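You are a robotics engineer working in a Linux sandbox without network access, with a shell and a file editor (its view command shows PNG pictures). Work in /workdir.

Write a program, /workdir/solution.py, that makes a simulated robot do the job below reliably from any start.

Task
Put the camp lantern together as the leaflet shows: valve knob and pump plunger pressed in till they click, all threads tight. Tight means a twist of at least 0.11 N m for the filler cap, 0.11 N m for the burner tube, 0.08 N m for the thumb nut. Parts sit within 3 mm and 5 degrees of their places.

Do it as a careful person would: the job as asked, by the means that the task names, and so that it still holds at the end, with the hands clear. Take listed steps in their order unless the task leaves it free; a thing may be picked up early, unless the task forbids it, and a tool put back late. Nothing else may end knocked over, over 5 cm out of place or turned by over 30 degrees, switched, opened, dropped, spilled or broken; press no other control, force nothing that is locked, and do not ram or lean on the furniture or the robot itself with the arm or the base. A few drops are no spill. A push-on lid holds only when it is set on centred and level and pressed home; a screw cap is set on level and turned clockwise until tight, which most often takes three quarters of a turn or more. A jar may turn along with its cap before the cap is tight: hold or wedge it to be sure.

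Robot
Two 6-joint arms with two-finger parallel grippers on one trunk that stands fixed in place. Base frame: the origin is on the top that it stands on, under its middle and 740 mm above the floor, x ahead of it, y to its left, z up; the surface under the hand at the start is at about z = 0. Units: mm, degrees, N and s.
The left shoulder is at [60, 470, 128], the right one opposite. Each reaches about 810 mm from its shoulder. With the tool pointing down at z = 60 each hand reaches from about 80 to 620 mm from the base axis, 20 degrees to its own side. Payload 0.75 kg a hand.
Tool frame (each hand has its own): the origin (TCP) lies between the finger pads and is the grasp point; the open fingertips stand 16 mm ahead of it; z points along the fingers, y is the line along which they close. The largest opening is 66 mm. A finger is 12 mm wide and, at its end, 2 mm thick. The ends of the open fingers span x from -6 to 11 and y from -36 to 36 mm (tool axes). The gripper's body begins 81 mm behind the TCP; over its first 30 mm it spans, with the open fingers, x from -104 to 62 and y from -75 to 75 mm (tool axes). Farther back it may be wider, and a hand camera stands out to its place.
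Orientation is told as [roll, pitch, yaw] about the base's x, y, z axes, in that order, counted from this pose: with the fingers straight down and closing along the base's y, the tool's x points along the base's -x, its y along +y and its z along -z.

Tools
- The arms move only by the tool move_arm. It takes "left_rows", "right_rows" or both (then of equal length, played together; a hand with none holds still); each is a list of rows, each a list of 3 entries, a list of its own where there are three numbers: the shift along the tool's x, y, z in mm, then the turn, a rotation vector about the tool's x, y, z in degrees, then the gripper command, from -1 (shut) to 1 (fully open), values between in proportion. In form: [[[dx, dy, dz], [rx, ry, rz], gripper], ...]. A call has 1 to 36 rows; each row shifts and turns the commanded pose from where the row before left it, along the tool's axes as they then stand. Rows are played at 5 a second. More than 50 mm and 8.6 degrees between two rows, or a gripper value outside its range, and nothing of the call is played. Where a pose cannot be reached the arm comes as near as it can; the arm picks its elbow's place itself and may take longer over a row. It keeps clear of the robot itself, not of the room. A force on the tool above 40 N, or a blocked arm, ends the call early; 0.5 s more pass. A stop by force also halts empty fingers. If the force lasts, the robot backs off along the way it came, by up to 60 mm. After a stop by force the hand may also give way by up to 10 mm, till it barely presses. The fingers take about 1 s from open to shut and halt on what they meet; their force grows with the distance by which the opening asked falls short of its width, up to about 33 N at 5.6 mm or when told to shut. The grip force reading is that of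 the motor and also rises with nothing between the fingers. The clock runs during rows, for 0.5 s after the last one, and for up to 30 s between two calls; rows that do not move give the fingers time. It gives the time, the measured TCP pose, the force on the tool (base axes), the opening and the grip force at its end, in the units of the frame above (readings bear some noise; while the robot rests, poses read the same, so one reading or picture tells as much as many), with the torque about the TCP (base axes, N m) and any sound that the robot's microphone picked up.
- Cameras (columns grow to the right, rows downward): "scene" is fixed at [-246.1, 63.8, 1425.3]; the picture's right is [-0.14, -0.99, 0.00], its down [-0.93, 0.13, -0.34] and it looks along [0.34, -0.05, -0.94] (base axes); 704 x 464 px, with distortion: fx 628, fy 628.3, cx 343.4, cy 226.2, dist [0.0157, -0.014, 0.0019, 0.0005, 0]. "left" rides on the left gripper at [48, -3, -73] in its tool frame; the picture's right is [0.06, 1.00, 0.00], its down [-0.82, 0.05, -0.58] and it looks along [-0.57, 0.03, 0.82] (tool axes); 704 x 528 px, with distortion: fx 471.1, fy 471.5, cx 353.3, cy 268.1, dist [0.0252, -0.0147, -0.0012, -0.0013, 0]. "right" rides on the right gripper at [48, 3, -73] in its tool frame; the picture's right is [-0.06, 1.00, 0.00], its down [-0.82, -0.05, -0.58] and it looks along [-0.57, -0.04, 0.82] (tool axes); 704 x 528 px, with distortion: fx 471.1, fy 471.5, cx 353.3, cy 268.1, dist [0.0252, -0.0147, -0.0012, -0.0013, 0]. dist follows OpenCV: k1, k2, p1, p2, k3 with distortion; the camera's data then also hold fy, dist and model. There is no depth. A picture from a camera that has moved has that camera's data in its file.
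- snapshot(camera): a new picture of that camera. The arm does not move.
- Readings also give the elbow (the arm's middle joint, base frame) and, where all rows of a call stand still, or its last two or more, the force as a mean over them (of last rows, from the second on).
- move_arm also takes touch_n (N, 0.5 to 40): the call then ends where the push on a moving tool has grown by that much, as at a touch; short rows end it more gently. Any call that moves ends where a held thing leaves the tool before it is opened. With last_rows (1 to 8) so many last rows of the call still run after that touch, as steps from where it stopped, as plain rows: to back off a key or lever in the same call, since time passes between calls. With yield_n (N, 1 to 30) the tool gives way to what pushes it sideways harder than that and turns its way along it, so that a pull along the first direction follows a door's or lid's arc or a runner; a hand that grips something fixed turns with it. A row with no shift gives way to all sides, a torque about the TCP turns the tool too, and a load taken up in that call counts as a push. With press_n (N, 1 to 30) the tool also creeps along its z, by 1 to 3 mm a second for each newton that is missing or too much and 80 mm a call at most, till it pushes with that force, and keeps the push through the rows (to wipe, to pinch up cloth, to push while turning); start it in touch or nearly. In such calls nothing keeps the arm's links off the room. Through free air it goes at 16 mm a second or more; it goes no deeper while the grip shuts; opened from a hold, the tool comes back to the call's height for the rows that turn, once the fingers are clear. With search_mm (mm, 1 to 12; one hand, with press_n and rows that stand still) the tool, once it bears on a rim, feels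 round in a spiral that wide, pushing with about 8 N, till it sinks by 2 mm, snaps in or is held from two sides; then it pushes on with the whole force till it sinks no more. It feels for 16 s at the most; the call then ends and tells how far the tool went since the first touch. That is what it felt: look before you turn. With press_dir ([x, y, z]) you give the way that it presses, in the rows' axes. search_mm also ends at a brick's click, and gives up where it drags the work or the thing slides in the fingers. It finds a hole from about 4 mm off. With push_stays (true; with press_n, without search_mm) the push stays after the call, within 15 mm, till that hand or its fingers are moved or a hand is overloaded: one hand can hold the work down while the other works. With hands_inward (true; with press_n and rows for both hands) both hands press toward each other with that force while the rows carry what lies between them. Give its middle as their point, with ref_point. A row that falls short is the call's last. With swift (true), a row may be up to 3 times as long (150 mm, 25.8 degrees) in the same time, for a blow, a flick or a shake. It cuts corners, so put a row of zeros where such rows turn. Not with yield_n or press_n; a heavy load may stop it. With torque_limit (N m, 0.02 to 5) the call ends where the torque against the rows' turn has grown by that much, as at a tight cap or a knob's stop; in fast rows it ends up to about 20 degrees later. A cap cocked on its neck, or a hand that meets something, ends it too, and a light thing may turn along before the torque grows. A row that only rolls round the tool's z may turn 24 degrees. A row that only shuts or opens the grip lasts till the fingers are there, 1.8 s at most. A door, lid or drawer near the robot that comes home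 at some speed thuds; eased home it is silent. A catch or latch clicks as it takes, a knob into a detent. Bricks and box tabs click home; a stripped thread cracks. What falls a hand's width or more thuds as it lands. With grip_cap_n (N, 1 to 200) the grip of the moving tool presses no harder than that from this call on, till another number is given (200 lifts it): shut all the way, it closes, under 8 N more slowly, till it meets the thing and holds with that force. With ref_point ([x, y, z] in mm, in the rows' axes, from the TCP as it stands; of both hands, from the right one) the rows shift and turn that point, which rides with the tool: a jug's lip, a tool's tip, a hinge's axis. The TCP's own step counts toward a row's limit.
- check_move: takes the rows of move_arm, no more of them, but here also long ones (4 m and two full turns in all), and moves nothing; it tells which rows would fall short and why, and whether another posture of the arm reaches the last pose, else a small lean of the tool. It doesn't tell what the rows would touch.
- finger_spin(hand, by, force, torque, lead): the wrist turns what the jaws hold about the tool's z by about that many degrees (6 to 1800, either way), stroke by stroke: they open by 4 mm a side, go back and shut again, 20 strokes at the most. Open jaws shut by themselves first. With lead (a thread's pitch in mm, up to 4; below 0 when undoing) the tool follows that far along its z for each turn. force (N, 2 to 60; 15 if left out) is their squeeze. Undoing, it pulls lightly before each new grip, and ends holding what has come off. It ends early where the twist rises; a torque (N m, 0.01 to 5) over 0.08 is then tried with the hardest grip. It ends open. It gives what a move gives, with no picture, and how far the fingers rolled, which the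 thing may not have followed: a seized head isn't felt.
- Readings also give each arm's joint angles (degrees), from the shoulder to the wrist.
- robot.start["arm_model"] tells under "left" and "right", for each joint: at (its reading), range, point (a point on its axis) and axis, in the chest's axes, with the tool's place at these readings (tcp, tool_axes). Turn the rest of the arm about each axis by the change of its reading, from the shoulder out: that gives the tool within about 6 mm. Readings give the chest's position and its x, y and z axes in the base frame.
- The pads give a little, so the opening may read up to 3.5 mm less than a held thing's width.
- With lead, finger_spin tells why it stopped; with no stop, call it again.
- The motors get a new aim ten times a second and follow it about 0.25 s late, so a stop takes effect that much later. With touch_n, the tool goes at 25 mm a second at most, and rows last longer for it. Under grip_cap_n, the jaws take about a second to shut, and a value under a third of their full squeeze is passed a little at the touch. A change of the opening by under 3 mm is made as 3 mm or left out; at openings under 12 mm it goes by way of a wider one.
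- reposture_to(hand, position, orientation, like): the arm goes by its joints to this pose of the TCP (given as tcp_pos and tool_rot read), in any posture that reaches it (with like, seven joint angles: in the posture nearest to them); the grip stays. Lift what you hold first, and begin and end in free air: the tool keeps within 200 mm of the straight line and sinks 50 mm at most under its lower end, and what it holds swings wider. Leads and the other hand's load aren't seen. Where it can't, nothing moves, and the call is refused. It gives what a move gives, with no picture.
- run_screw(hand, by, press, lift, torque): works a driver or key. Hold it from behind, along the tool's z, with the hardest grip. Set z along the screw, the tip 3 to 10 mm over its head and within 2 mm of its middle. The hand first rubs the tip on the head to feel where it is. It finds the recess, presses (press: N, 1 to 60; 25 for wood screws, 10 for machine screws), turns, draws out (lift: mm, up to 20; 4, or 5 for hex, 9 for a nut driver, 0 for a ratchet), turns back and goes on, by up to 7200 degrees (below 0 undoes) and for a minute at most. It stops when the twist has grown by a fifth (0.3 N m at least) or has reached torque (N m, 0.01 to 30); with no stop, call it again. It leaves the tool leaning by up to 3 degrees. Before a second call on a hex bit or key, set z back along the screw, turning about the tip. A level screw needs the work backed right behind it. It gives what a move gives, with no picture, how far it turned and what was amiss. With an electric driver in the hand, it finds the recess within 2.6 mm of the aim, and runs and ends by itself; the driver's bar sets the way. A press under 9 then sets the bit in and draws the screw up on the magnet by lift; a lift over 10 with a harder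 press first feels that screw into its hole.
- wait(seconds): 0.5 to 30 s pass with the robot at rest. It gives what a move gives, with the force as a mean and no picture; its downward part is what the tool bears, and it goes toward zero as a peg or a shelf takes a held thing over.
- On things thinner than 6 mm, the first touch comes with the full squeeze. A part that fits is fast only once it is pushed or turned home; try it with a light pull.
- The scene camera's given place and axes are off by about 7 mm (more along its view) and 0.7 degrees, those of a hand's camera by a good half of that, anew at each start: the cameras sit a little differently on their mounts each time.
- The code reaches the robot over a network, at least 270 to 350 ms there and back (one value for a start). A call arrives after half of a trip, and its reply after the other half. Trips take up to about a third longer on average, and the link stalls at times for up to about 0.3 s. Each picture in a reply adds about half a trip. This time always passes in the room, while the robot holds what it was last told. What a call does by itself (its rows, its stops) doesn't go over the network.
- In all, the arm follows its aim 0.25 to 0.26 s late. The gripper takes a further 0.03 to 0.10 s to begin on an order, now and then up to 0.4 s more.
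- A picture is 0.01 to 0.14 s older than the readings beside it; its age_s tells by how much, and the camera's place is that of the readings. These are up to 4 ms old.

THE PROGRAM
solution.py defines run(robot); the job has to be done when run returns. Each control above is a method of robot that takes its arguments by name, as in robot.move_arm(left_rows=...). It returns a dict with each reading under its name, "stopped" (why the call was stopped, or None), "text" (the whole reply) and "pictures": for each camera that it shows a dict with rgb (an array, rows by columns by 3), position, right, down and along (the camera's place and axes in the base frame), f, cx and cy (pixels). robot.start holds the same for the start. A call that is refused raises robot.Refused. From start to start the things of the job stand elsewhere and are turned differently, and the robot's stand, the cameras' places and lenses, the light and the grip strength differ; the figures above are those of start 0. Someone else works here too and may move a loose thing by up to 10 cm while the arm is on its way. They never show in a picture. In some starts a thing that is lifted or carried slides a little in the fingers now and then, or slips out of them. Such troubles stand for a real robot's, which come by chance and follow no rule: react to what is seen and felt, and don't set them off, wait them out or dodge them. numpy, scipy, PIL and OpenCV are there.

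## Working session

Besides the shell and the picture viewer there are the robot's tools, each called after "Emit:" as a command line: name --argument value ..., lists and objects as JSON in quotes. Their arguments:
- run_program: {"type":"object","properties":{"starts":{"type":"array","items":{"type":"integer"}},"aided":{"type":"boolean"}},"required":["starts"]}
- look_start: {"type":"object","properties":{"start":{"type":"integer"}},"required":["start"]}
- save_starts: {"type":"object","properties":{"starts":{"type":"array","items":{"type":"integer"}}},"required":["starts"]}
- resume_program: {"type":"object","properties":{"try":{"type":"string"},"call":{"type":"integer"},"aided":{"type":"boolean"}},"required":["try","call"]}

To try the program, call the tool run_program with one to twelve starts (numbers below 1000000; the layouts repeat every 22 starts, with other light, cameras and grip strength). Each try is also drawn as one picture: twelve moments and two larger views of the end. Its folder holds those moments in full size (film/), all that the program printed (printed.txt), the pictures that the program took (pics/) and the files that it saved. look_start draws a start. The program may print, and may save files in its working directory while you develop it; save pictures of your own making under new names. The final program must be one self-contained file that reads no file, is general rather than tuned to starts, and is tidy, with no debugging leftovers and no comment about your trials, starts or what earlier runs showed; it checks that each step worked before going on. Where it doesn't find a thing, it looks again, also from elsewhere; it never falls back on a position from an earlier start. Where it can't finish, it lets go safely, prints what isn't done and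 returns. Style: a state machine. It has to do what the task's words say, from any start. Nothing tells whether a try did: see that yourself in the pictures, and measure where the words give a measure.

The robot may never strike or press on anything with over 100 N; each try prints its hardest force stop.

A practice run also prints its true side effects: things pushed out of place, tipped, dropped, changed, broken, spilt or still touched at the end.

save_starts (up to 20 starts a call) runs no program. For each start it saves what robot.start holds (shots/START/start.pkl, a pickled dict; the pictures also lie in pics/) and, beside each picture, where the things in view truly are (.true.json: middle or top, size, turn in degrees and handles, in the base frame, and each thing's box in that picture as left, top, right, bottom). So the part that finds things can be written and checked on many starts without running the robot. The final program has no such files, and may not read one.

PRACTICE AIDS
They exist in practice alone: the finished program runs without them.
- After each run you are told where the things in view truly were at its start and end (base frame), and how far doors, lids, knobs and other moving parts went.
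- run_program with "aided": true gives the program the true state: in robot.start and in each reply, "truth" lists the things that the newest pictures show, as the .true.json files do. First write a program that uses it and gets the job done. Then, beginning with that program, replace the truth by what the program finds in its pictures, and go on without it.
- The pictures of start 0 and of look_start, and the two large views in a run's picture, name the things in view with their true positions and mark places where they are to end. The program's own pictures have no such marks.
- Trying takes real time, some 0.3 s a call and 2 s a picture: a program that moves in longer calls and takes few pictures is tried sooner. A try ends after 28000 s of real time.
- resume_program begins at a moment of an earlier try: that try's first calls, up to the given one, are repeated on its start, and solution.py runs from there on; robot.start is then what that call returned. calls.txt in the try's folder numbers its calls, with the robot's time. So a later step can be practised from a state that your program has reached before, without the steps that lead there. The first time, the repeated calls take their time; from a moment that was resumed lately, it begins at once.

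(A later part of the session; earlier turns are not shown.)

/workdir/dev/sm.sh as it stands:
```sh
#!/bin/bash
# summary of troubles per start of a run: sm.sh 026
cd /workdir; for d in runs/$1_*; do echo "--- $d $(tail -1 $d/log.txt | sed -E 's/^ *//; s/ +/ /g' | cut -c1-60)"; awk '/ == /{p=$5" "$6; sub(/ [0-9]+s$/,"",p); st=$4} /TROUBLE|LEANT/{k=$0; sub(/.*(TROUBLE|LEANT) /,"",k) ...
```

```bash
cd /workdir && wc -l src/*.py && dev/sm.sh 026
```

```text
    90 src/10_head.py
   231 src/20_shapes.py
   117 src/30_chain.py
   201 src/40_view.py
   260 src/50_world.py
   113 src/60_room.py
   302 src/70_arm.py
   373 src/80_plan.py
   179 src/84_find.py
   237 src/85_eyes.py
   465 src/90_job.py
  2568 total
--- runs/026_start45 72 152s !! TROUBLE the hand has no room there
48 set_down/pump plunger: the hand has no room there x11
--- runs/026_start46 1142 1952s == finish 2161s
74 insert/pump plunger: it is not in the fingers as it should be x2
680 carry/lantern globe: the right arm fell short: stopped in row 4 (right hand): the held thing left the tool; the commanded pose is n
969 insert/thumb nut: it is not in the fingers as it should be
--- runs/026_start48 1526 2469s == recover thumb nut 2513s
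255 insert/pump plunger: it does not go on x3
650 insert/pump plunger: the lantern is not where it was
1288 carry/lantern globe: the right arm fell short: stopped in row 7 (right hand): the held thing left the tool; the commanded pose is n
1483 plan/thumb nut: no hand can take it where it lies x8
--- runs/026_start53 973 1677s == finish 1772s
--- runs/026_start54 1068 1822s == finish 1855s
50 hand_over/pump plunger: the other hand does not see it
68 deliver/pump plunger: it is not in the fingers as it should be
317 tighten/filler cap: the right arm fell short: stopped in row 2 (right hand): the force on the tool passed its limit at 40 N (the r
--- runs/026_start56 1056 1875s == finish 1916s
64 hand_over/pump plunger: the left arm fell short: stopped in row 5 (left hand): the held thing left the tool; the commanded pose is now
427 pick/burner pan: it is gone from under the hand
812 pick/lantern hood: the right arm fell short: stopped in row 6 (right hand): the held thing left the tool; the commanded pose is n
--- runs/026_start57 1105 1970s == finish 2030s
201 insert/valve knob: it is not in the fingers as it should be
377 insert/filler cap: it is not in the fingers as it should be
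947 insert/thumb nut: it is not in the fingers as it should be
--- runs/026_start61 960 1661s == finish 1846s
578 deliver/lantern globe: it is not in the fingers as it should be
585 insert/lantern globe: it is not in the fingers as it should be
792 approach/thumb nut: no clear way for the right arm x3
--- runs/026_start64 1013 1774s == finish 1957s
830 approach/thumb nut: no clear way for the right arm x5
--- runs/026_start65 1334 2255s == finish 2331s
259 insert/pump plunger: it does not go on
680 pick/steel collar: the left arm fell short: stopped in row 6 (left hand): the held thing left the tool; the commanded pose is now
742 pick/burner pan: it is gone from under the hand
1003 insert/lantern globe: it is not in the fingers as it should be
1194 insert/thumb nut: it is not in the fingers as it should be
```

```bash
cd /workdir && cat src/90_job.py
```

```text
# ----------------------------------------------------------------------- the job

class Job:
    """The state machine. Each state is a method that returns the next state."""

    MOST_TROUBLES, MOST_PLANS = 7, 20       # for one part
    MOST_TURN = 4400                        # degrees, for one thread
    # Where a part is aimed in one attempt after another, in case the cameras are a little off.
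    AIMS = [(0, 0, 0), (0, 0, 0), (1.7, 0, 0), (-1.7, 0, 0), (0, 1.7, 0), (0, -1.7, 0)]
    SURE = 1.8                              # threads are tightened to this many times their twist

    def __init__(self, robot):
        chains = [Chain(robot.start, side) for side in ("right", "left")]
        self.world = World(chains)
        self.arms = right, left = [Arm(robot, self.world, chain) for chain in chains]
        right.other, left.other = left, right
        self.planner, self.fitter = (Planner(self.world, self.arms, spare) for spare in (1, 0))
        self.eyes = Eyes(self.world, self.arms)
        self.tank = self.world["tank"]
        self.todo = [TANK, *LEAFLET[:3], TANK, *LEAFLET[3:]]    # the tank can be slid till the collar hides its post
        self.begin_part()

    def begin_part(self):
        self.leg = self.stance = None
        self.watchers = []
        self.troubles = self.plans = self.turned = 0
        self.fast = False       # the part has clicked, or its thread is tight

    @property
    def part(self):
        return self.leg.part if self.leg else self.todo[0]

    @property
    def body(self):
        return self.world[self.part.name]

    @property
    def arm(self):
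        return self.leg.arm

    def run(self, state):
        while state:
            try:
                state = state()
            except Exception as trouble:
                print(f"{self.todo[0].name if self.todo else 'at the end'}: {trouble}")
                self.troubles += 1
                state = self.recover if self.troubles <= self.MOST_TROUBLES else self.give_up

    # States: getting a part.

    def survey(self):
        self.eyes.survey()
        return self.plan

    def plan(self):
        """Find what is missing and choose the next carry."""
        if not self.todo:
            return self.inspect
        if not self.tank.known:
            return self.survey
        self.plans += 1
        if self.plans > self.MOST_PLANS:
            return self.give_up
        self.planner.chance = self.fitter.chance = np.clip(self.troubles - 1, 0, 3)
        part, needed = self.todo[0], [self.tank, self.world[self.todo[0].name]]
        for body in self.world.bodies.values():
            if body in self.eyes.lost or (body in needed and not body.known):
                if not self.eyes.find(body, everywhere=body in needed) and body in needed:
                    self.eyes.lost.add(body)
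                    raise Trouble(f"the {body.name} is not to be seen")
        if self.leg and self.arm.held:
            return self.unload if self.troubles % 2 == 0 else self.deliver
        if part is TANK:
            self.leg = self.planner.station() if self.plans < 6 else None
            return self.approach if self.leg else self.advance
        self.leg = next(filter(None, (planner.next_leg(part) or planner.clearing(part, self.todo[1:])
                                      for planner in (self.planner, self.fitter))), None)
        if self.leg is None:
            self.eyes.lost.add(self.body)
            raise Trouble("no hand can take it where it lies")
        log("leg", self.part.name, self.arm.side, self.leg.cost, step_of(self.leg.hold.frame), "rest" if self.leg.rest is None else self.leg.rest[:3, 3], bool(self.leg.onward))
        return self.approach

    def approach(self):
        """Hover over the part and make sure of where it is."""
        arm, body = self.arm, self.body
        before = self.world.middle(body)
        arm.other.travel(arm.other.park, rest=0)
        arm.asked, self.watchers = arm.OPEN, [arm]
        arm.travel(arm.joints_for(self.stance_at(arm, self.world.where(body), self.leg.hold).backed))
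        if not self.eyes.confirm(arm, body) or self.eyes.lost or norm(self.world.middle(body) - before) > 12:
            return self.plan
        return self.push_home if self.part.clicks and self.entered() else self.pick

    def pick(self):
        arm, body = self.arm, self.body
        entered, mounted = self.entered(), body.parent is self.tank
        self.grasp(arm, self.leg.hold)
        if body is self.tank:
            return self.slide_tank
        if entered and self.part.twist:
            return self.tighten
        arm.lift(max(10, self.planner.clear_height(self.part) - self.height()) if mounted else 30)
        return self.deliver

    def slide_tank(self):
        """The tank is too heavy to carry, so it is drawn over the table by its post."""
        arm = self.arm
        arm.haul(self.leg.rest @ inverse(self.tank.local))
        self.release(None, standing(self.world.where(self.tank)), (3, 3, 0.05, 0.02, 0.02, 5))
        self.eyes.confirm(arm, self.tank)
        return self.plan

    def deliver(self):
        self.arm.other.travel(self.arm.other.park, rest=0)
        self.check_hold(self.arm)
        if self.leg.onward:
            return self.hand_over
        return self.carry if self.leg.rest is None else self.set_down

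    def hand_over(self):
        giver, taker, body, onward = self.arm, self.arm.other, self.body, self.leg.onward
        meeting = self.fitter.meeting(body, replace(self.leg, hold=self.present_hold()), onward)
        if meeting is None:
            return self.unload
        giver.travel(giver.joints_for(meeting.tool))
        self.check_hold(giver)
        taker.asked = taker.OPEN
        taker.travel(taker.joints_for(self.stance_at(taker, self.world.where(body), onward.hold).backed))
        if not self.eyes.confirm(taker, body):
            raise Trouble("the other hand does not see it")
        self.grasp(taker, onward.hold)
        opening, self.leg = self.leg.hold.opening, onward
        giver.set_fingers(min(opening + 8, giver.OPEN))
        giver.slide(giver.tool @ pose(-Z * 60))
        giver.set_fingers(giver.OPEN)
        return self.deliver

    def unload(self):
        """Choose a rest for a part that is of no use as it is held."""
        self.leg = self.fitter.setting_aside(
            self.part, [Leg(self.part, self.arm, self.present_hold(), 0)]) or self.leg
        if self.leg.rest is None:
            raise Trouble("there is no place to put it down")
        return self.set_down

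    def set_down(self):
        arm, body, rest = self.arm, self.body, self.leg.rest
        self.stance = self.stance_at(arm, rest, self.present_hold())
        frame = self.stance.tool @ body.local
        arm.travel(arm.joints_for(self.stance.raised))
        self.check_hold(arm)
        tool = frame @ inverse(body.local)
        arm.slide(pose(Z * 9) @ tool, 0.3)
        arm.settle(pose(Z * 6) @ tool, within=2)
        arm.sink(pose(-Z * 5) @ tool)
        log("set down", step_of(inverse(frame) @ self.world.where(body)))
        self.release(None, frame, (2, 2, 0.05, 0.02, 0.02, 2))
        self.eyes.confirm(arm, body)
        return self.plan

    # States: fitting a part.

    def carry(self):
        """Bring the part over its place, and the free hand to where it can watch."""
        arm, part = self.arm, self.part
        self.stance = self.fitter.seating(arm, part, self.present_hold())
        if self.stance is None:
            return self.unload
        arm.travel(arm.joints_for(self.stance.raised))
        swept = np.vstack([arm.skin(tool @ turn(Z * roll), arm.OPEN)
                           for tool in (self.stance.tool, self.stance.raised, self.stance.backed)
                           for roll in (range(0, 360, 30) if part.twist else (0,))])
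        merit = self.eyes.witness_merit(arm, self.tool_for(self.spin(), part.gate + 4) @ self.body.local)
        posted = self.eyes.post(arm.other, self.planner.seat(part, part.gate - 20)[:3, 3], swept, merit)
        self.watchers = [arm, arm.other] if posted else [arm]
        return self.insert

    def insert(self):
        """Line the part up with its place and lower it past the rim; where it bears, lift it and try again."""
        arm, part, aim = self.arm, self.part, self.spin()
        end = self.planner.release_height(part, self.present_hold())
        mouth = max(part.gate, end)
        arm.heard = []
        self.watch(shifted=1.5, slid=1)
        if self.height() > mouth + 14:
            self.align(aim, self.height() - 4, 1.6)
            arm.slide(self.tool_for(aim, mouth + 8))
        for shift in self.AIMS:
            aim = pose(carry(turn(Z * (arm.heading_to(arm.tool[:3, 3]) + 45 * self.troubles)), shift)) @ self.spin()
            self.align(aim, mouth, 0.7)
            if end > part.gate:
                self.sink_to(aim, end)
                return self.leave
            self.sink_to(aim, part.gate - 5)
            log("lowered", self.offset())
            self.watch(shifted=0.7, slid=1, pushed=True)
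            log("entered", self.offset(), truth(self.part.name), truth("tank"))
            if self.entered():
                break
            arm.ease()
            arm.lift(mouth + 6 - self.height())
            self.watch(shifted=0.7, slid=1.5)
            if self.offset()[3] > 10:
                return self.unload
        else:
            raise Trouble("it does not go on")
        if self.height() > end + 12 and not part.twist:
            arm.slide(self.tool_for(aim, end + 5), 0.2)
        self.sink_to(aim, end - 3)
        log("inserted", self.offset(), truth(part.name), truth("tank"))
        return self.tighten if part.twist else self.leave

    def leave(self):
        self.release(self.tank, self.world.where(self.body), (1.5, 1.5, 1.5, 2, 2, 2))
        return self.push_home if self.part.clicks else self.check

    def push_home(self):
        """Press on the part's top with the shut fingertips till it clicks."""
        arm, body = self.arm, self.body
        if not self.eyes.at_lantern(self.watchers, body, (0.3, 0.3, 1, 0.5, 0.5, 0), 2) or not self.entered():
            return self.check
        top = carry(self.world.where(body), Z * body.shape.height)
        tool = pose(top + Z * 20, (swing(arm.tool[:3, 2], -Z) @ arm.tool)[:3, :3])
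        if not arm.clicked:
            arm.slide(pose(Z * 6) @ tool)
            arm.set_fingers(0, 10)
            arm.settle(tool, within=1.2)
            for force in (10, 20, 30):
                arm.press(force, 2.4)
                log(force, arm.tool[:3, 3] - top, arm.heard)
                if arm.clicked:
                    break
            arm.press(1, 2)
            arm.ease()
            arm.withdraw(Z * (tool[2, 3] + 20 - arm.tool[2, 3]))
            arm.set_fingers(arm.OPEN)
        self.fast = arm.clicked
        return self.check

    def tighten(self):
        """Turn the part by one stroke of the wrist."""
        arm = self.arm
        if self.turned > self.MOST_TURN:
            self.turned = 1
            raise Trouble("its thread does not get tight")
        if arm.roll > 100:
            self.regrip()
        before = arm.roll
        reply = arm.press(3, 0.2 + (150 - before) / 75, 150 - before, torque_limit=0.1)
        self.turned += max(arm.roll - before, 30)
        log("stroke", self.turned, bool(reply["stopped"]), arm.twist, np.median(arm.drag), arm.heard)
        return self.snug if reply["stopped"] or arm.net_twist > 0.05 else self.tighten

    def snug(self):
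        """Go on in small steps and measure the twist; the fingers slip before the thread suffers."""
        arm, twists = self.arm, []
        while len(twists) < 14:
            if arm.roll > 150:
                self.regrip()
            arm.press(3, 0.2, 10)
            twists.append(arm.net_twist)
            if len(twists) > 2 and (max(twists[-3:]) < 0.06 or sorted(twists)[-2] > self.SURE * self.part.twist):
                break
        self.turned += 10 * len(twists)
        log("snug", twists, arm.heard)
        self.fast = sorted(twists)[-2] > self.part.twist and max(twists[-3:]) > 0.06
        return self.leave if self.fast else self.tighten

    def check(self):
        """See that the part sits in its place, and has clicked or is tight."""
        world, body, part = self.world, self.body, self.part
        left_at = world.where(body)
        world.put(body, self.planner.seat(part), (0.3, 0.3, 0, 0.3, 0.3, 0), self.tank)
        play = 1.5 if part.name in ("lantern globe", "globe guard") else 0.2
        if not self.eyes.at_lantern(self.watchers, body, (play, play, 2, 1, 1, 0), 3):
            world.put(body, left_at, np.zeros(6), self.tank)
            if not self.eyes.at_lantern(self.watchers, body, (2, 2, 3, 3, 3, 0), 3):
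                world.put(body, left_at, np.zeros(6))
                self.eyes.lost.add(body)
                raise Trouble("it is not on the lantern")
        log("checked", self.offset(), truth(body.name), truth("tank"))
        if not self.seated(part):
            raise Trouble("it does not sit in its place")
        if (part.clicks or part.twist) and not self.fast:
            raise Trouble("it has not clicked" if part.clicks else "it is not tight")
        return self.advance

    def advance(self):
        self.todo.pop(0)
        self.begin_part()
        return self.plan

    # States: trouble, and the end.

    def recover(self):
        """Bring the hands clear, and see what they still hold."""
        for arm in self.arms:
            arm.ease()
        for arm in sorted(self.arms, key=lambda arm: arm.held is not None):
            if arm.held is self.tank:
                self.world.put(self.tank, standing(self.world.where(self.tank)), (3, 3, 0.05, 0.02, 0.02, 5))
            elif arm.held and self.turned and self.entered():
                self.world.put(self.body, self.world.where(self.body), (2, 2, 2, 2, 2, 0), self.tank)
            elif arm.held:
                arm.rest(5)
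                if arm.opening < max(1, self.leg.hold.width - 5) or not self.eyes.in_hand(arm, pushed=True):
                    self.eyes.write_off(arm.held)
            if arm.held:
                if norm(self.offset()[:2]) < 30 and self.height() < self.planner.clear_height(self.part):
                    arm.withdraw(Z * (self.planner.clear_height(self.part) - self.height()))
            elif arm.asked < arm.OPEN:
                arm.set_fingers(min(max(arm.opening + 10, arm.asked), arm.OPEN))
                arm.withdraw(-55 * arm.tool[:3, 2])
                arm.set_fingers(arm.OPEN)
        return self.plan

    def give_up(self):
        """Put down what is held, bring the hands clear and say what is left."""
        self.fitter.chance = 3
        steps = [self.recover, lambda: self.leg and self.arm.held and self.unload()()] * 3
        for step in steps + [functools.partial(arm.travel, arm.park) for arm in self.arms]:
            try:
                step()
            except Exception as trouble:
                print(f"while letting go: {trouble}")
        if self.todo:
            print("Not done:", ", ".join(part.name for part in self.todo if part is not TANK))

    def inspect(self):
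        """Look the finished lantern over from both sides."""
        for arm in self.arms:
            arm.travel(arm.park, rest=0)
        views = [arm.look() for arm in self.arms
                 if self.eyes.post(arm, self.world.middle(self.tank) + Z * 70, arm.other.skin())]
        self.eyes.track(views, {self.tank: (2, 2, 0, 0, 0, 2)}, self.planner.lantern())
        amiss = [part.name for part in LEAFLET for score, seen in [self.world.score(views, self.world[part.name])]
                 if seen > 0.6 and score < 0.15]
        log("inspect", [(part.name[-5:], self.world.score(views, self.world[part.name])) for part in LEAFLET])
        print("Not in its place any more: " + ", ".join(amiss) if amiss else "The lantern is put together.")
        return self.finish

    def finish(self):
        for arm in self.arms:
            arm.travel(arm.park)

    # Holding and letting go.

    def stance_at(self, arm, frame, hold, near=None):
        body = self.body
        room = Room(self.world, self.planner.lantern() if body.parent is self.tank else (), [body], arm.other.skin())
        rise = 0 if body.parent is arm.other.chain else 30
        for planner in (self.planner, self.fitter):
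            stance = planner.stance(arm, body, frame, hold, room, rise, near=near)
            if stance:
                return stance
        raise Trouble("the hand has no room there")

    def grasp(self, arm, hold):
        body = self.body
        self.stance = self.stance_at(arm, self.world.where(body), hold, arm.tool)
        own = inverse(self.world.where(body)) @ self.stance.tool
        arm.asked = hold.opening
        arm.slide(self.stance.tool @ pose(-Z * 26), 0.8, rest=2)
        if not self.eyes.confirm(arm, body, 0.4):
            raise Trouble("it is gone from under the hand")
        self.close_on(arm, self.world.where(body) @ own, hold)

    def close_on(self, arm, tool, hold):
        """Go down on the part from just over it, and shut the fingers."""
        body = self.body
        arm.settle(tool @ pose(Z * max(-22, (inverse(tool) @ arm.tool)[2, 3])), within=1.2)
        arm.slide(tool @ pose(-Z * 2), 0.3)
        arm.settle(tool, within=0.8)
        arm.set_fingers(0, self.part.squeeze)
        log("gripped", arm.opening, step_of(inverse(tool) @ arm.tool))
        if not max(0.8, hold.width - 4.5) < arm.opening < hold.width + 3:
            if not body.held:
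                self.eyes.lost.add(body)
            raise Trouble("the fingers did not close on it")
        self.world.put(body, self.world.where(body), (1, 1, 1, 2, 2, 2), arm.chain)

    def check_hold(self, arm):
        if not self.eyes.in_hand(arm):
            raise Trouble("it is not in the fingers as it should be")

    def present_hold(self):
        return Hold(inverse(self.body.local), self.leg.hold.width)

    def regrip(self):
        """Let go of a threaded part, roll the wrist back above it and take hold anew."""
        arm, body, hold = self.arm, self.body, self.leg.hold
        arm.ease()
        self.world.put(body, self.planner.seat(self.part, self.part.seat[2] + 2), (0.3, 0.3, 0, 0.3, 0.3, 0), self.tank)
        arm.set_fingers(hold.opening + 2)
        arm.withdraw(Z * 25)
        arm.roll_to(-150)
        if not self.eyes.at_lantern(self.watchers, body, (0, 0, 2, 0.5, 0.5, 0), 2):
            self.eyes.write_off(body)
            raise Trouble("it has not taken on its thread")
        log("regrip", self.offset(), truth(body.name), truth("tank"))
        level = (swing(arm.tool[:3, 2], -Z) @ arm.tool)[:3, :3]
        self.close_on(arm, pose(self.world.where(body)[:3, 3] + Z * hold.frame[2, 3], level), hold)

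    def release(self, parent, frame, doubt):
        arm = self.arm
        arm.ease()
        self.world.put(self.body, frame, doubt, parent)
        arm.set_fingers(self.leg.hold.opening)
        arm.withdraw(-(norm(self.stance.backed[:3, 3] - self.stance.tool[:3, 3]) + 8) * arm.tool[:3, 2])
        arm.set_fingers(arm.OPEN)

    # Lining a part up with its seat.

    def offset(self, part=None):
        """A part's shift from its seat, and its tilt."""
        part = part or self.part
        frame = self.world.where(self.world[part.name])
        return np.r_[frame[:3, 3] - self.planner.seat(part)[:3, 3], tilt_of(frame)]

    def height(self):
        return self.part.seat[2] + self.offset()[2]

    def entered(self):
        offset = self.offset()
        return (self.part is not TANK and norm(offset[:2]) < 4 and offset[3] < 9
                and self.part.seat[2] - 5 < self.height() < self.part.gate - 2.5)

    def seated(self, part):
        offset = self.offset(part)
        return norm(offset[:2]) < 3 and abs(offset[2]) < 2.8 and offset[3] < 5

    def spin(self):
        """The upright pose, about its axis, in which the held part is to be seated."""
        return pose(rot=(self.stance.tool @ self.body.local)[:3, :3])

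    def tool_for(self, aim, height):
        return pose(self.planner.seat(self.part, height)[:3, 3]) @ aim @ inverse(self.body.local)

    def watch(self, shifted, slid, pushed=False):
        """Look at the held part, which may have shifted in the fingers, and at the lantern."""
        doubt = shifted * np.array((1, 1, 1, 2, 2, 2))
        if not self.eyes.at_lantern(self.watchers, self.body, doubt, slid, pushed):
            raise Trouble("it is not in the fingers as it should be")

    def align(self, aim, height, within):
        """Hold the part just over where it would be at some height."""
        for _ in range(3):
            tool = self.arm.over(self.tool_for(aim, height), 4)
            self.arm.settle(tool, self.body.local[:3, 3], 0.8 * within)
            self.watch(shifted=0.3, slid=0.3)
            tool = self.arm.over(self.tool_for(aim, height), 4)
            miss = (self.world.where(self.body) - tool @ self.body.local)[:2, 3]
            log("aligned", miss, self.offset(), truth(self.part.name))
            if norm(miss) < 1.3 * within:
                return

    def sink_to(self, aim, height):
        self.arm.sink(self.tool_for(aim, height), self.body.local[:3, 3])


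def run(robot):
    job = Job(robot)
    job.run(job.survey)
```

```bash
cd /workdir && cat src/80_plan.py
```

```text
# ---------------------------------------------------------------------- planning

@dataclass
class Part:
    """How a part is handled. Places are told in the tank's frame."""
    name: str
    seat: tuple             # where its origin ends up
    gate: float             # the height of its origin where it starts to be a close fit
    grips: tuple            # (height, width, distance from the axis) of each place to hold it
    side_grips: tuple = ()  # the same for taking it up when it lies
    squeeze: float = 200
    clicks: bool = False
    twist: float = 0.0      # N m to which its thread is tightened


TANK = Part("tank", (0, 0, 0), 0, ((94, 18, 0),))
LEAFLET = [
    Part("pump plunger", (*PUMP_HOLE, 15.5), 70, ((69, 22, 0),), ((32, 6, 0), (21, 6, 0), (6, 14, 0), (63, 22, 0)), clicks=True),
    Part("valve knob", (*VALVE_STEM, 70), 84, ((13, 26, 0),), ((9, 26, 0),), clicks=True),
    Part("filler cap", (*FILLER_NECK, 70.5), 83, ((13, 30, 0),), ((8, 30, 0),), twist=0.11),
    Part("steel collar", (0, 0, 70), 77, ((34, 56, 0),), ((18, 56, 0),), squeeze=15),
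    Part("burner pan", (0, 0, 112), 140, ((13.5, 28, 0),)),
    Part("burner tube", (0, 0, 126), 140, ((72, 14, 0),), ((10, 24, 0), (38, 14, 0)), twist=0.11),
    Part("mesh mantle", (0, 0, 146), 212, ((34, 34, 0),), ((15, 34, 0), (22, 34, 0)), squeeze=6),
    Part("lantern globe", (0, 0, 116), 121, ((93, 3, 42.5), (93, 3, -42.5))),
    Part("globe guard", (0, 0, 116), 124, ((95, 3.3, 49.3), (95, 3.3, -49.3))),
    Part("lantern hood", (0, 0, 216), 256, ((22, 52, 0),)),
    Part("thumb nut", (0, 0, 241), 256, ((12, 24, 0),), ((8, 24, 0),), twist=0.08),
]
SPINS = np.array([turn(Z * spin) for spin in range(0, 360, 15)])


@dataclass
class Hold:
    """A way to hold a part: the tool's pose in the part's frame."""
    frame: np.ndarray
    width: float
    cost: float = 0.0

    @property
    def opening(self):
        return min(max(self.width + 12, 20), Arm.OPEN)


@dataclass
class Stance:
    """A tool pose at which a part is taken or left, with the ways in and out of it."""
    tool: np.ndarray
    raised: np.ndarray
    backed: np.ndarray
    cost: float


@dataclass
class Leg:
    """One carry: to the part's seat, to a rest, or to the other hand."""
    part: Part
    arm: Arm
    hold: Hold
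    cost: float
    rest: np.ndarray = None
    onward: "Leg" = None


def tilt_of(frame):
    return angle_between(frame[:3, 2], Z)


def levelled(frame):
    """The same pose of a round part, spun about its axis till its y is level."""
    return frame @ turn(Z * np.arctan2(frame[2, 1], frame[2, 0]) / RAD)


@functools.cache
def on_its_side(shape):
    """A shape lying at the origin, tipped so that it rests on both of its ends."""
    def lifted(tilt):
        frame = turn(Y * tilt) @ pose(-shape.middle)
        return pose(-Z * carry(frame, shape.hull)[:, 2].min()) @ frame
    return min(map(lifted, range(80, 101)), key=lambda frame: carry(frame, shape.middle)[2])


def lying_pose(shape, spot, heading):
    return pose(spot) @ turn(Z * heading) @ on_its_side(shape)


def standing(frame):
    """The pose upright on the table that is nearest to a given one."""
    return pose(frame[:3, 3] * [1, 1, 0], (swing(frame[:3, 2], Z) @ frame)[:3, :3])


def upturned_pose(shape, spot):
    return pose(spot + Z * shape.height) @ turn(X * 180)


def strain(joints):
    """How awkward a posture is."""
    return (max(0, 55 - joints[2]) / 12 + max(0, joints[4] - 108) / 8 + max(0, 40 - joints[4]) / 8
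            + abs(joints[3]) / 60 + (joints[5] / 110) ** 2 + max(0, abs(joints[5]) - 140) / 8)


def awkwardness(arm, spots, easy_reach):
    """How hard it is for an arm to get to each of some spots on the table, as too far or too near the body."""
    x, y = (spots - arm.chain.shoulder[:2]).T
    beyond = np.maximum(np.hypot(x, y) - easy_reach, 0)
    return 0.4 * beyond + beyond ** 2 / 120 + 25 * np.maximum(abs(np.arctan2(y, x)) / RAD - arm.chain.high[0] + 3.5, 0)


def holds(grips, leans, upright=0):
    """Holds at some grips with the tool leaning from the part's axis, the best first."""
    found = [Hold(pose((0, offset, height)) @ turn(Y * (180 + lean)) @ pose(-Z * ahead), width,
                  abs(abs(lean) - upright) / 8 + (ahead - 7) / 3 + rank / 2)
             for rank, (height, width, offset) in enumerate(grips) for lean in leans for ahead in (7, 11)
             if not offset or (abs(lean) <= 30 and ahead == 7)]
    return sorted(found, key=lambda hold: hold.cost)


def cheapest(options):
    return min(filter(None, options), key=lambda option: option.cost, default=None)


class Planner:
    """Chooses arms, holds and resting places by reach and free space.

    With spare = 1 it leaves room for what will turn out differently; with 0 it takes what works.
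    """

    LEANS = (0, -15, 15, -30, 30, -45, 45)
    SIDE_LEANS = [sign * lean for lean in (90, 105, 75, 120, 60, 135, 180) for sign in (-1, 1)]

    def __init__(self, world, arms, spare):
        self.world, self.arms, self.spare = world, arms, spare
        self.tank = world["tank"]
        self.chance, self.dice = 0, np.random.default_rng(0)    # varies a choice that keeps failing

    def lantern(self):
        return [self.tank] + self.world.riding_on(self.tank)

    def stack_top(self, but):
        return max((self.world.middle(body)[2] + body.shape.height / 2 for body in self.lantern() if body is not but),
                   default=0)

    def clear_height(self, part):
        """The height of a part's origin at which it is clear of the lantern."""
        return 7 + (part.gate if any(part.seat[:2]) else self.stack_top(self.world[part.name]))

    def seat(self, part, height=None):
        x, y, z = part.seat
        return self.world.where(self.tank) @ pose((x, y, z if height is None else height))

    def stance(self, arm, body, frame, hold, room, rise=30, back=55, near=None):
        """The best spin of a hold about a part's axis, or None where none is in reach and clear."""
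        own = carry(inverse(hold.frame), body.shape.hull)
        if hand_distance(own, hold.opening).min() < self.spare - 0.5:
            return None
        back = max(back, 24 - own[:, 2].min())
        tools, reachable = levelled(frame) @ SPINS @ hold.frame, []
        for tool in tools[(tools[:, 2, 2] < 0.2) & (abs(tools[:, 2, 1]) < 0.9)]:
            stance = Stance(tool, pose(Z * rise) @ tool, tool @ pose(-Z * back), 0)
            postures = list(itertools.takewhile(lambda joints: joints is not None, (
                arm.chain.joints_for(each, 2 + 2 * self.spare) for each in (stance.raised, stance.backed, tool))))
            if len(postures) == 3 and np.ptp(postures, axis=0).max() < 60:
                stance.cost = max(map(strain, postures)) + 4 * abs(tool[2, 1]) + 2 * (1 + tool[2, 2])
                stance.cost += 0 if near is None else angle_between(tool[:3, 1], near[:3, 1]) / 10
                stance.cost += 1.5 * self.chance * self.dice.random()
                reachable.append(stance)
        best = None
        for stance in sorted(reachable, key=lambda each: each.cost):
            if best and stance.cost > best.cost:
                break
            gaps = list(itertools.takewhile(lambda gap: gap > 2 * self.spare - 1.5, (
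                room.clearance(arm.chain, tool, hold.opening) for tool in (
                    stance.tool, stance.tool @ pose(-Z * 12), stance.tool @ pose(-Z * 30), stance.backed,
                    pose(Z * rise / 2) @ stance.tool, stance.raised))))
            if len(gaps) == 6:
                stance.cost += (8 - min(gaps[0], 8)) / 6 + (14 - min(gaps[1:] + [14])) / 4
                best = cheapest([best, stance])
        return best

    def release_height(self, part, hold):
        """Parts are held down to their seat, but no finger fits between guard and globe."""
        if part.name != "globe guard":
            return part.seat[2]
        fingertips = carry(hold.frame, hand_corners(hold.opening)[:8])[:, 2].min()
        return self.world.middle(self.world["lantern globe"])[2] + 52.5 - fingertips

    def seating(self, arm, part, hold, room=None):
        body, seat = self.world[part.name], self.seat(part, self.release_height(part, hold))
        top, tool = self.clear_height(part), seat @ hold.frame
        room = room or Room(self.world, close_to=self.lantern(), without=[body])
        return self.stance(arm, body, seat, hold, room, top - seat[2, 3],
                           max(55 if part.clicks else 26, (top + 15 - tool[2, 3]) * min(1, 1 + 4 * (-tool[2, 2] - 1))))

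    def seatings(self, part):
        """The legs that would seat a part if it could be taken that way, the best first."""
        room = Room(self.world, close_to=self.lantern(), without=[self.world[part.name]])
        return sorted((Leg(part, arm, hold, 1.5 * hold.cost + stance.cost)
                       for hold in holds(part.grips, (0,) if part.twist or part.clicks else self.LEANS)
                       for arm in self.arms for stance in [self.seating(arm, part, hold, room)] if stance),
                      key=lambda leg: leg.cost)

    def direct(self, body, frame, seatings, room):
        """The best leg that takes a part from a pose to its seat, or None."""
        best = None
        for leg in seatings:
            if best is None or leg.cost < best.cost:
                taking = self.stance(leg.arm, body, frame, leg.hold, room)
                best = cheapest([best, taking and replace(leg, cost=leg.cost + taking.cost)])
        return best

    def takings(self, part, room, frame=None):
        """The ways to take a part from where it is, or from another pose, the best first."""
        body = self.world[part.name]
        frame = self.world.where(body) if frame is None else frame
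        some_holds = (holds(part.side_grips, self.SIDE_LEANS, 90) if tilt_of(frame) > 50 else
                      holds(part.grips, self.LEANS))
        return sorted((Leg(part, arm, hold, hold.cost + stance.cost) for hold in some_holds for arm in self.arms
                       for stance in [self.stance(arm, body, frame, hold, room)] if stance),
                      key=lambda leg: leg.cost)

    def shifting(self, body, takings, rest, room):
        """The best of some takings that can also leave the part at a rest, or None."""
        best = None
        for leg in takings:
            if best is None or leg.cost < best.cost:
                leaving = self.stance(leg.arm, body, rest, leg.hold, room)
                best = cheapest([best, leaving and replace(leg, cost=leg.cost + leaving.cost, rest=rest)])
        return best

    def rests(self, size, cost_of, count, room, apart=35):
        """Free, flat spots for something of a size, the cheapest by cost_of(spots, free) first."""
        spots = grid(230, 5) + (290, 20)
        free, level = np.array(room.leeway(spots)) - size
        usable = (free > 10) & (level > 4) & (norm(spots, axis=1) > 195 + size / 3)
        costs = cost_of(spots, free) + spots @ self.dice.normal(0, 0.25 * self.chance, 2)
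        spots, found = spots[usable][np.argsort(costs[usable])], []
        while len(spots) and len(found) < count:
            found.append(np.r_[spots[0], room.floor(spots[:1])])
            spots = spots[norm(spots - spots[0], axis=1) > apart]
        return found

    def for_both(self, spots, free):
        return sum(awkwardness(arm, spots, 490) for arm in self.arms) - np.minimum(free, 70)

    def for_right(self, spots, free):
        return awkwardness(self.arms[0], spots, 400) - np.minimum(free, 110)

    def meeting(self, body, giving, taking):
        """The giver's and the taker's stances for a hand-over in the air, or None."""
        room, best = Room(self.world, without=[body]), None
        side = np.sign(taking.arm.chain.shoulder[1])
        for spot, tilt, heading in itertools.product(((300, 0, 250), (280, -side * 50, 280), (270, side * 40, 290)),
                                                     (40, 20, 60, 80), (115, 90, 140)):
            frame = pose(spot) @ turn(Z * side * heading) @ turn(Y * tilt) @ pose(-body.shape.middle)
            giver = self.stance(giving.arm, body, frame, giving.hold, room, 0)
            if giver and (best is None or giver.cost < best.cost):
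                hand = giving.arm.skin(giver.tool, giving.hold.width)
                taker = self.stance(taking.arm, body, frame, taking.hold,
                                    Room(self.world, without=[body], extra=hand), 0)
                if taker and (best is None or giver.cost + taker.cost < best.cost):
                    best = Stance(giver.tool, None, giver.backed, giver.cost + taker.cost)
            if best and best.cost < 9:
                break
        return best

    def next_leg(self, part, without=()):
        """The first leg of the easiest way to get a part to its seat, or None."""
        body, seatings = self.world[part.name], self.seatings(part)
        room = Room(self.world, self.lantern() if body.parent is self.tank else (), [body, *without])
        way = self.from_lying if tilt_of(self.world.where(body)) > 50 else self.from_standing
        return way(part, body, seatings, room)

    def clearing(self, part, others):
        """A leg that sets aside one of some loose parts that block a part, or None."""
        world, spot = self.world, self.world.middle(self.world[part.name])
        near = sorted((other for other in others if world[other.name].known),
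                      key=lambda other: norm(world.middle(world[other.name])[:2] - spot[:2])
                      - world[other.name].shape.bound)[:3]
        for blockers in [[other] for other in near] + [near[:2], near]:
            if blockers and self.next_leg(part, [world[other.name] for other in blockers]):
                for other in blockers:
                    leg = self.setting_aside(other, self.takings(other, Room(world, without=[world[other.name]])))
                    if leg:
                        return leg
        return None

    def setting_aside(self, part, takings):
        """The best of some takings that leaves a part on a roomy spot, the same way up if it can."""
        body = self.world[part.name]
        frame, room = self.world.where(body), Room(self.world, without=[body])

        def cost_of(spots, free):
            away = norm(spots - frame[:2, 3], axis=1)
            return (awkwardness(takings[0].arm, spots, 470) - np.minimum(free, 80)
                    + 0.15 * away - 0.6 * np.minimum(away, 100))

        for tilt in sorted((0, 90, 180), key=lambda tilt: abs(tilt - tilt_of(frame))) if takings else ():
            for spot in self.rests(body.shape.bound if tilt == 90 else body.shape.radius, cost_of, 6, room):
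                rests = ([lying_pose(body.shape, spot, heading) for heading in (90, 0, 180, 270)] if tilt == 90 else
                         [upturned_pose(body.shape, spot) if tilt else pose(spot)])
                leg = cheapest(self.shifting(body, takings, rest, room) for rest in rests)
                if leg:
                    return leg
        return None

    def from_standing(self, part, body, seatings, room):
        best, takings = self.direct(body, self.world.where(body), seatings, room), None
        for count, spot in enumerate(spot for cost_of, many in ((self.for_both, 24), (self.for_right, 12))
                                     for spot in self.rests(body.shape.radius, cost_of, many, room, 25)):
            if best and best.cost < 10 + count / 2:
                break
            takings = takings or self.takings(part, room)
            second = self.direct(body, pose(spot), seatings, room)
            first = second and self.shifting(body, takings, pose(spot), room)
            if first:
                first.cost += 5 + second.cost
                best = cheapest([best, first])
        return best

    def handing(self, body, takings, seatings):
        """The best of some takings after which the other hand can take the part over and seat it, or None."""
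        best = None
        for arm in self.arms:
            onward = cheapest(leg for leg in seatings if leg.arm is not arm)
            for leg in [leg for leg in takings if onward and leg.arm is arm][:5]:
                if best is None or leg.cost + onward.cost + 6 < best.cost:
                    meeting = self.meeting(body, leg, onward)
                    best = cheapest([best, meeting and replace(leg, cost=leg.cost + onward.cost + meeting.cost,
                                                               onward=onward)])
        return best

    def from_lying(self, part, body, seatings, room):
        takings = self.takings(part, room)
        best = self.handing(body, takings, seatings)
        for count, spot in enumerate(self.rests(body.shape.bound, self.for_both, 10, room)):
            if best and best.cost < 20 + 2 * count:
                break
            for rest in (lying_pose(body.shape, spot, heading) for heading in (90, 0, 180, 270)):
                first = self.shifting(body, takings, rest, room)
                second = first and self.handing(body, self.takings(part, room, rest), seatings)
                best = cheapest([best, second and replace(first, cost=first.cost + second.cost + 3)])
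        return best

    def serves(self, frame, spare):
        """Whether the right hand can stand upright over all that is pressed or turned, with some reach to spare."""
        arm = self.arms[0]
        spots = [carry(frame, (*part.seat[:2], part.gate + part.grips[0][0] + 14))
                 for part in LEAFLET if part.clicks or part.twist]
        return all(arm.chain.joints_for(hand_pose(spot, arm.heading_to(spot)) @ pose(-X * spare)) is not None
                   for spot in spots)

    def station(self):
        """The leg that slides the tank to where the right hand can work on it, or None if there is no need or way."""
        shoulder, frame = self.arms[0].chain.shoulder[:2], self.world.where(self.tank)
        room, radius = Room(self.world, without=self.lantern()), self.tank.shape.radius

        def cost_of(spots, free):
            return (2 * np.maximum(norm(spots - shoulder, axis=1), 440) - np.minimum(free, 40)
                    + 0.8 * norm(spots - frame[:2, 3], axis=1))

        spots = self.rests(radius, cost_of, 400, room, apart=1)
        ways = np.linspace(frame[:2, 3], np.reshape(spots, (-1, 3))[:, :2], 20)
        gaps = np.min(room.leeway(ways.reshape(-1, 2)), axis=0).reshape(20, -1) - radius
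        spots = list(itertools.compress(spots, gaps.min(0) > np.minimum(gaps[0], 4) - 1))
        for spare, angle in itertools.product((16, 8, 0), (0, -25, 25, -50, 50)):
            if self.serves(frame, max(0, spare - 6)):
                break
            for rest in (pose(spot, (turn(Z * angle) @ frame)[:3, :3]) for spot in spots):
                if self.serves(rest, spare):
                    takings = self.takings(TANK, Room(self.world, self.lantern(), [self.tank]))
                    return self.shifting(self.tank, takings, rest, room)
        return None
```

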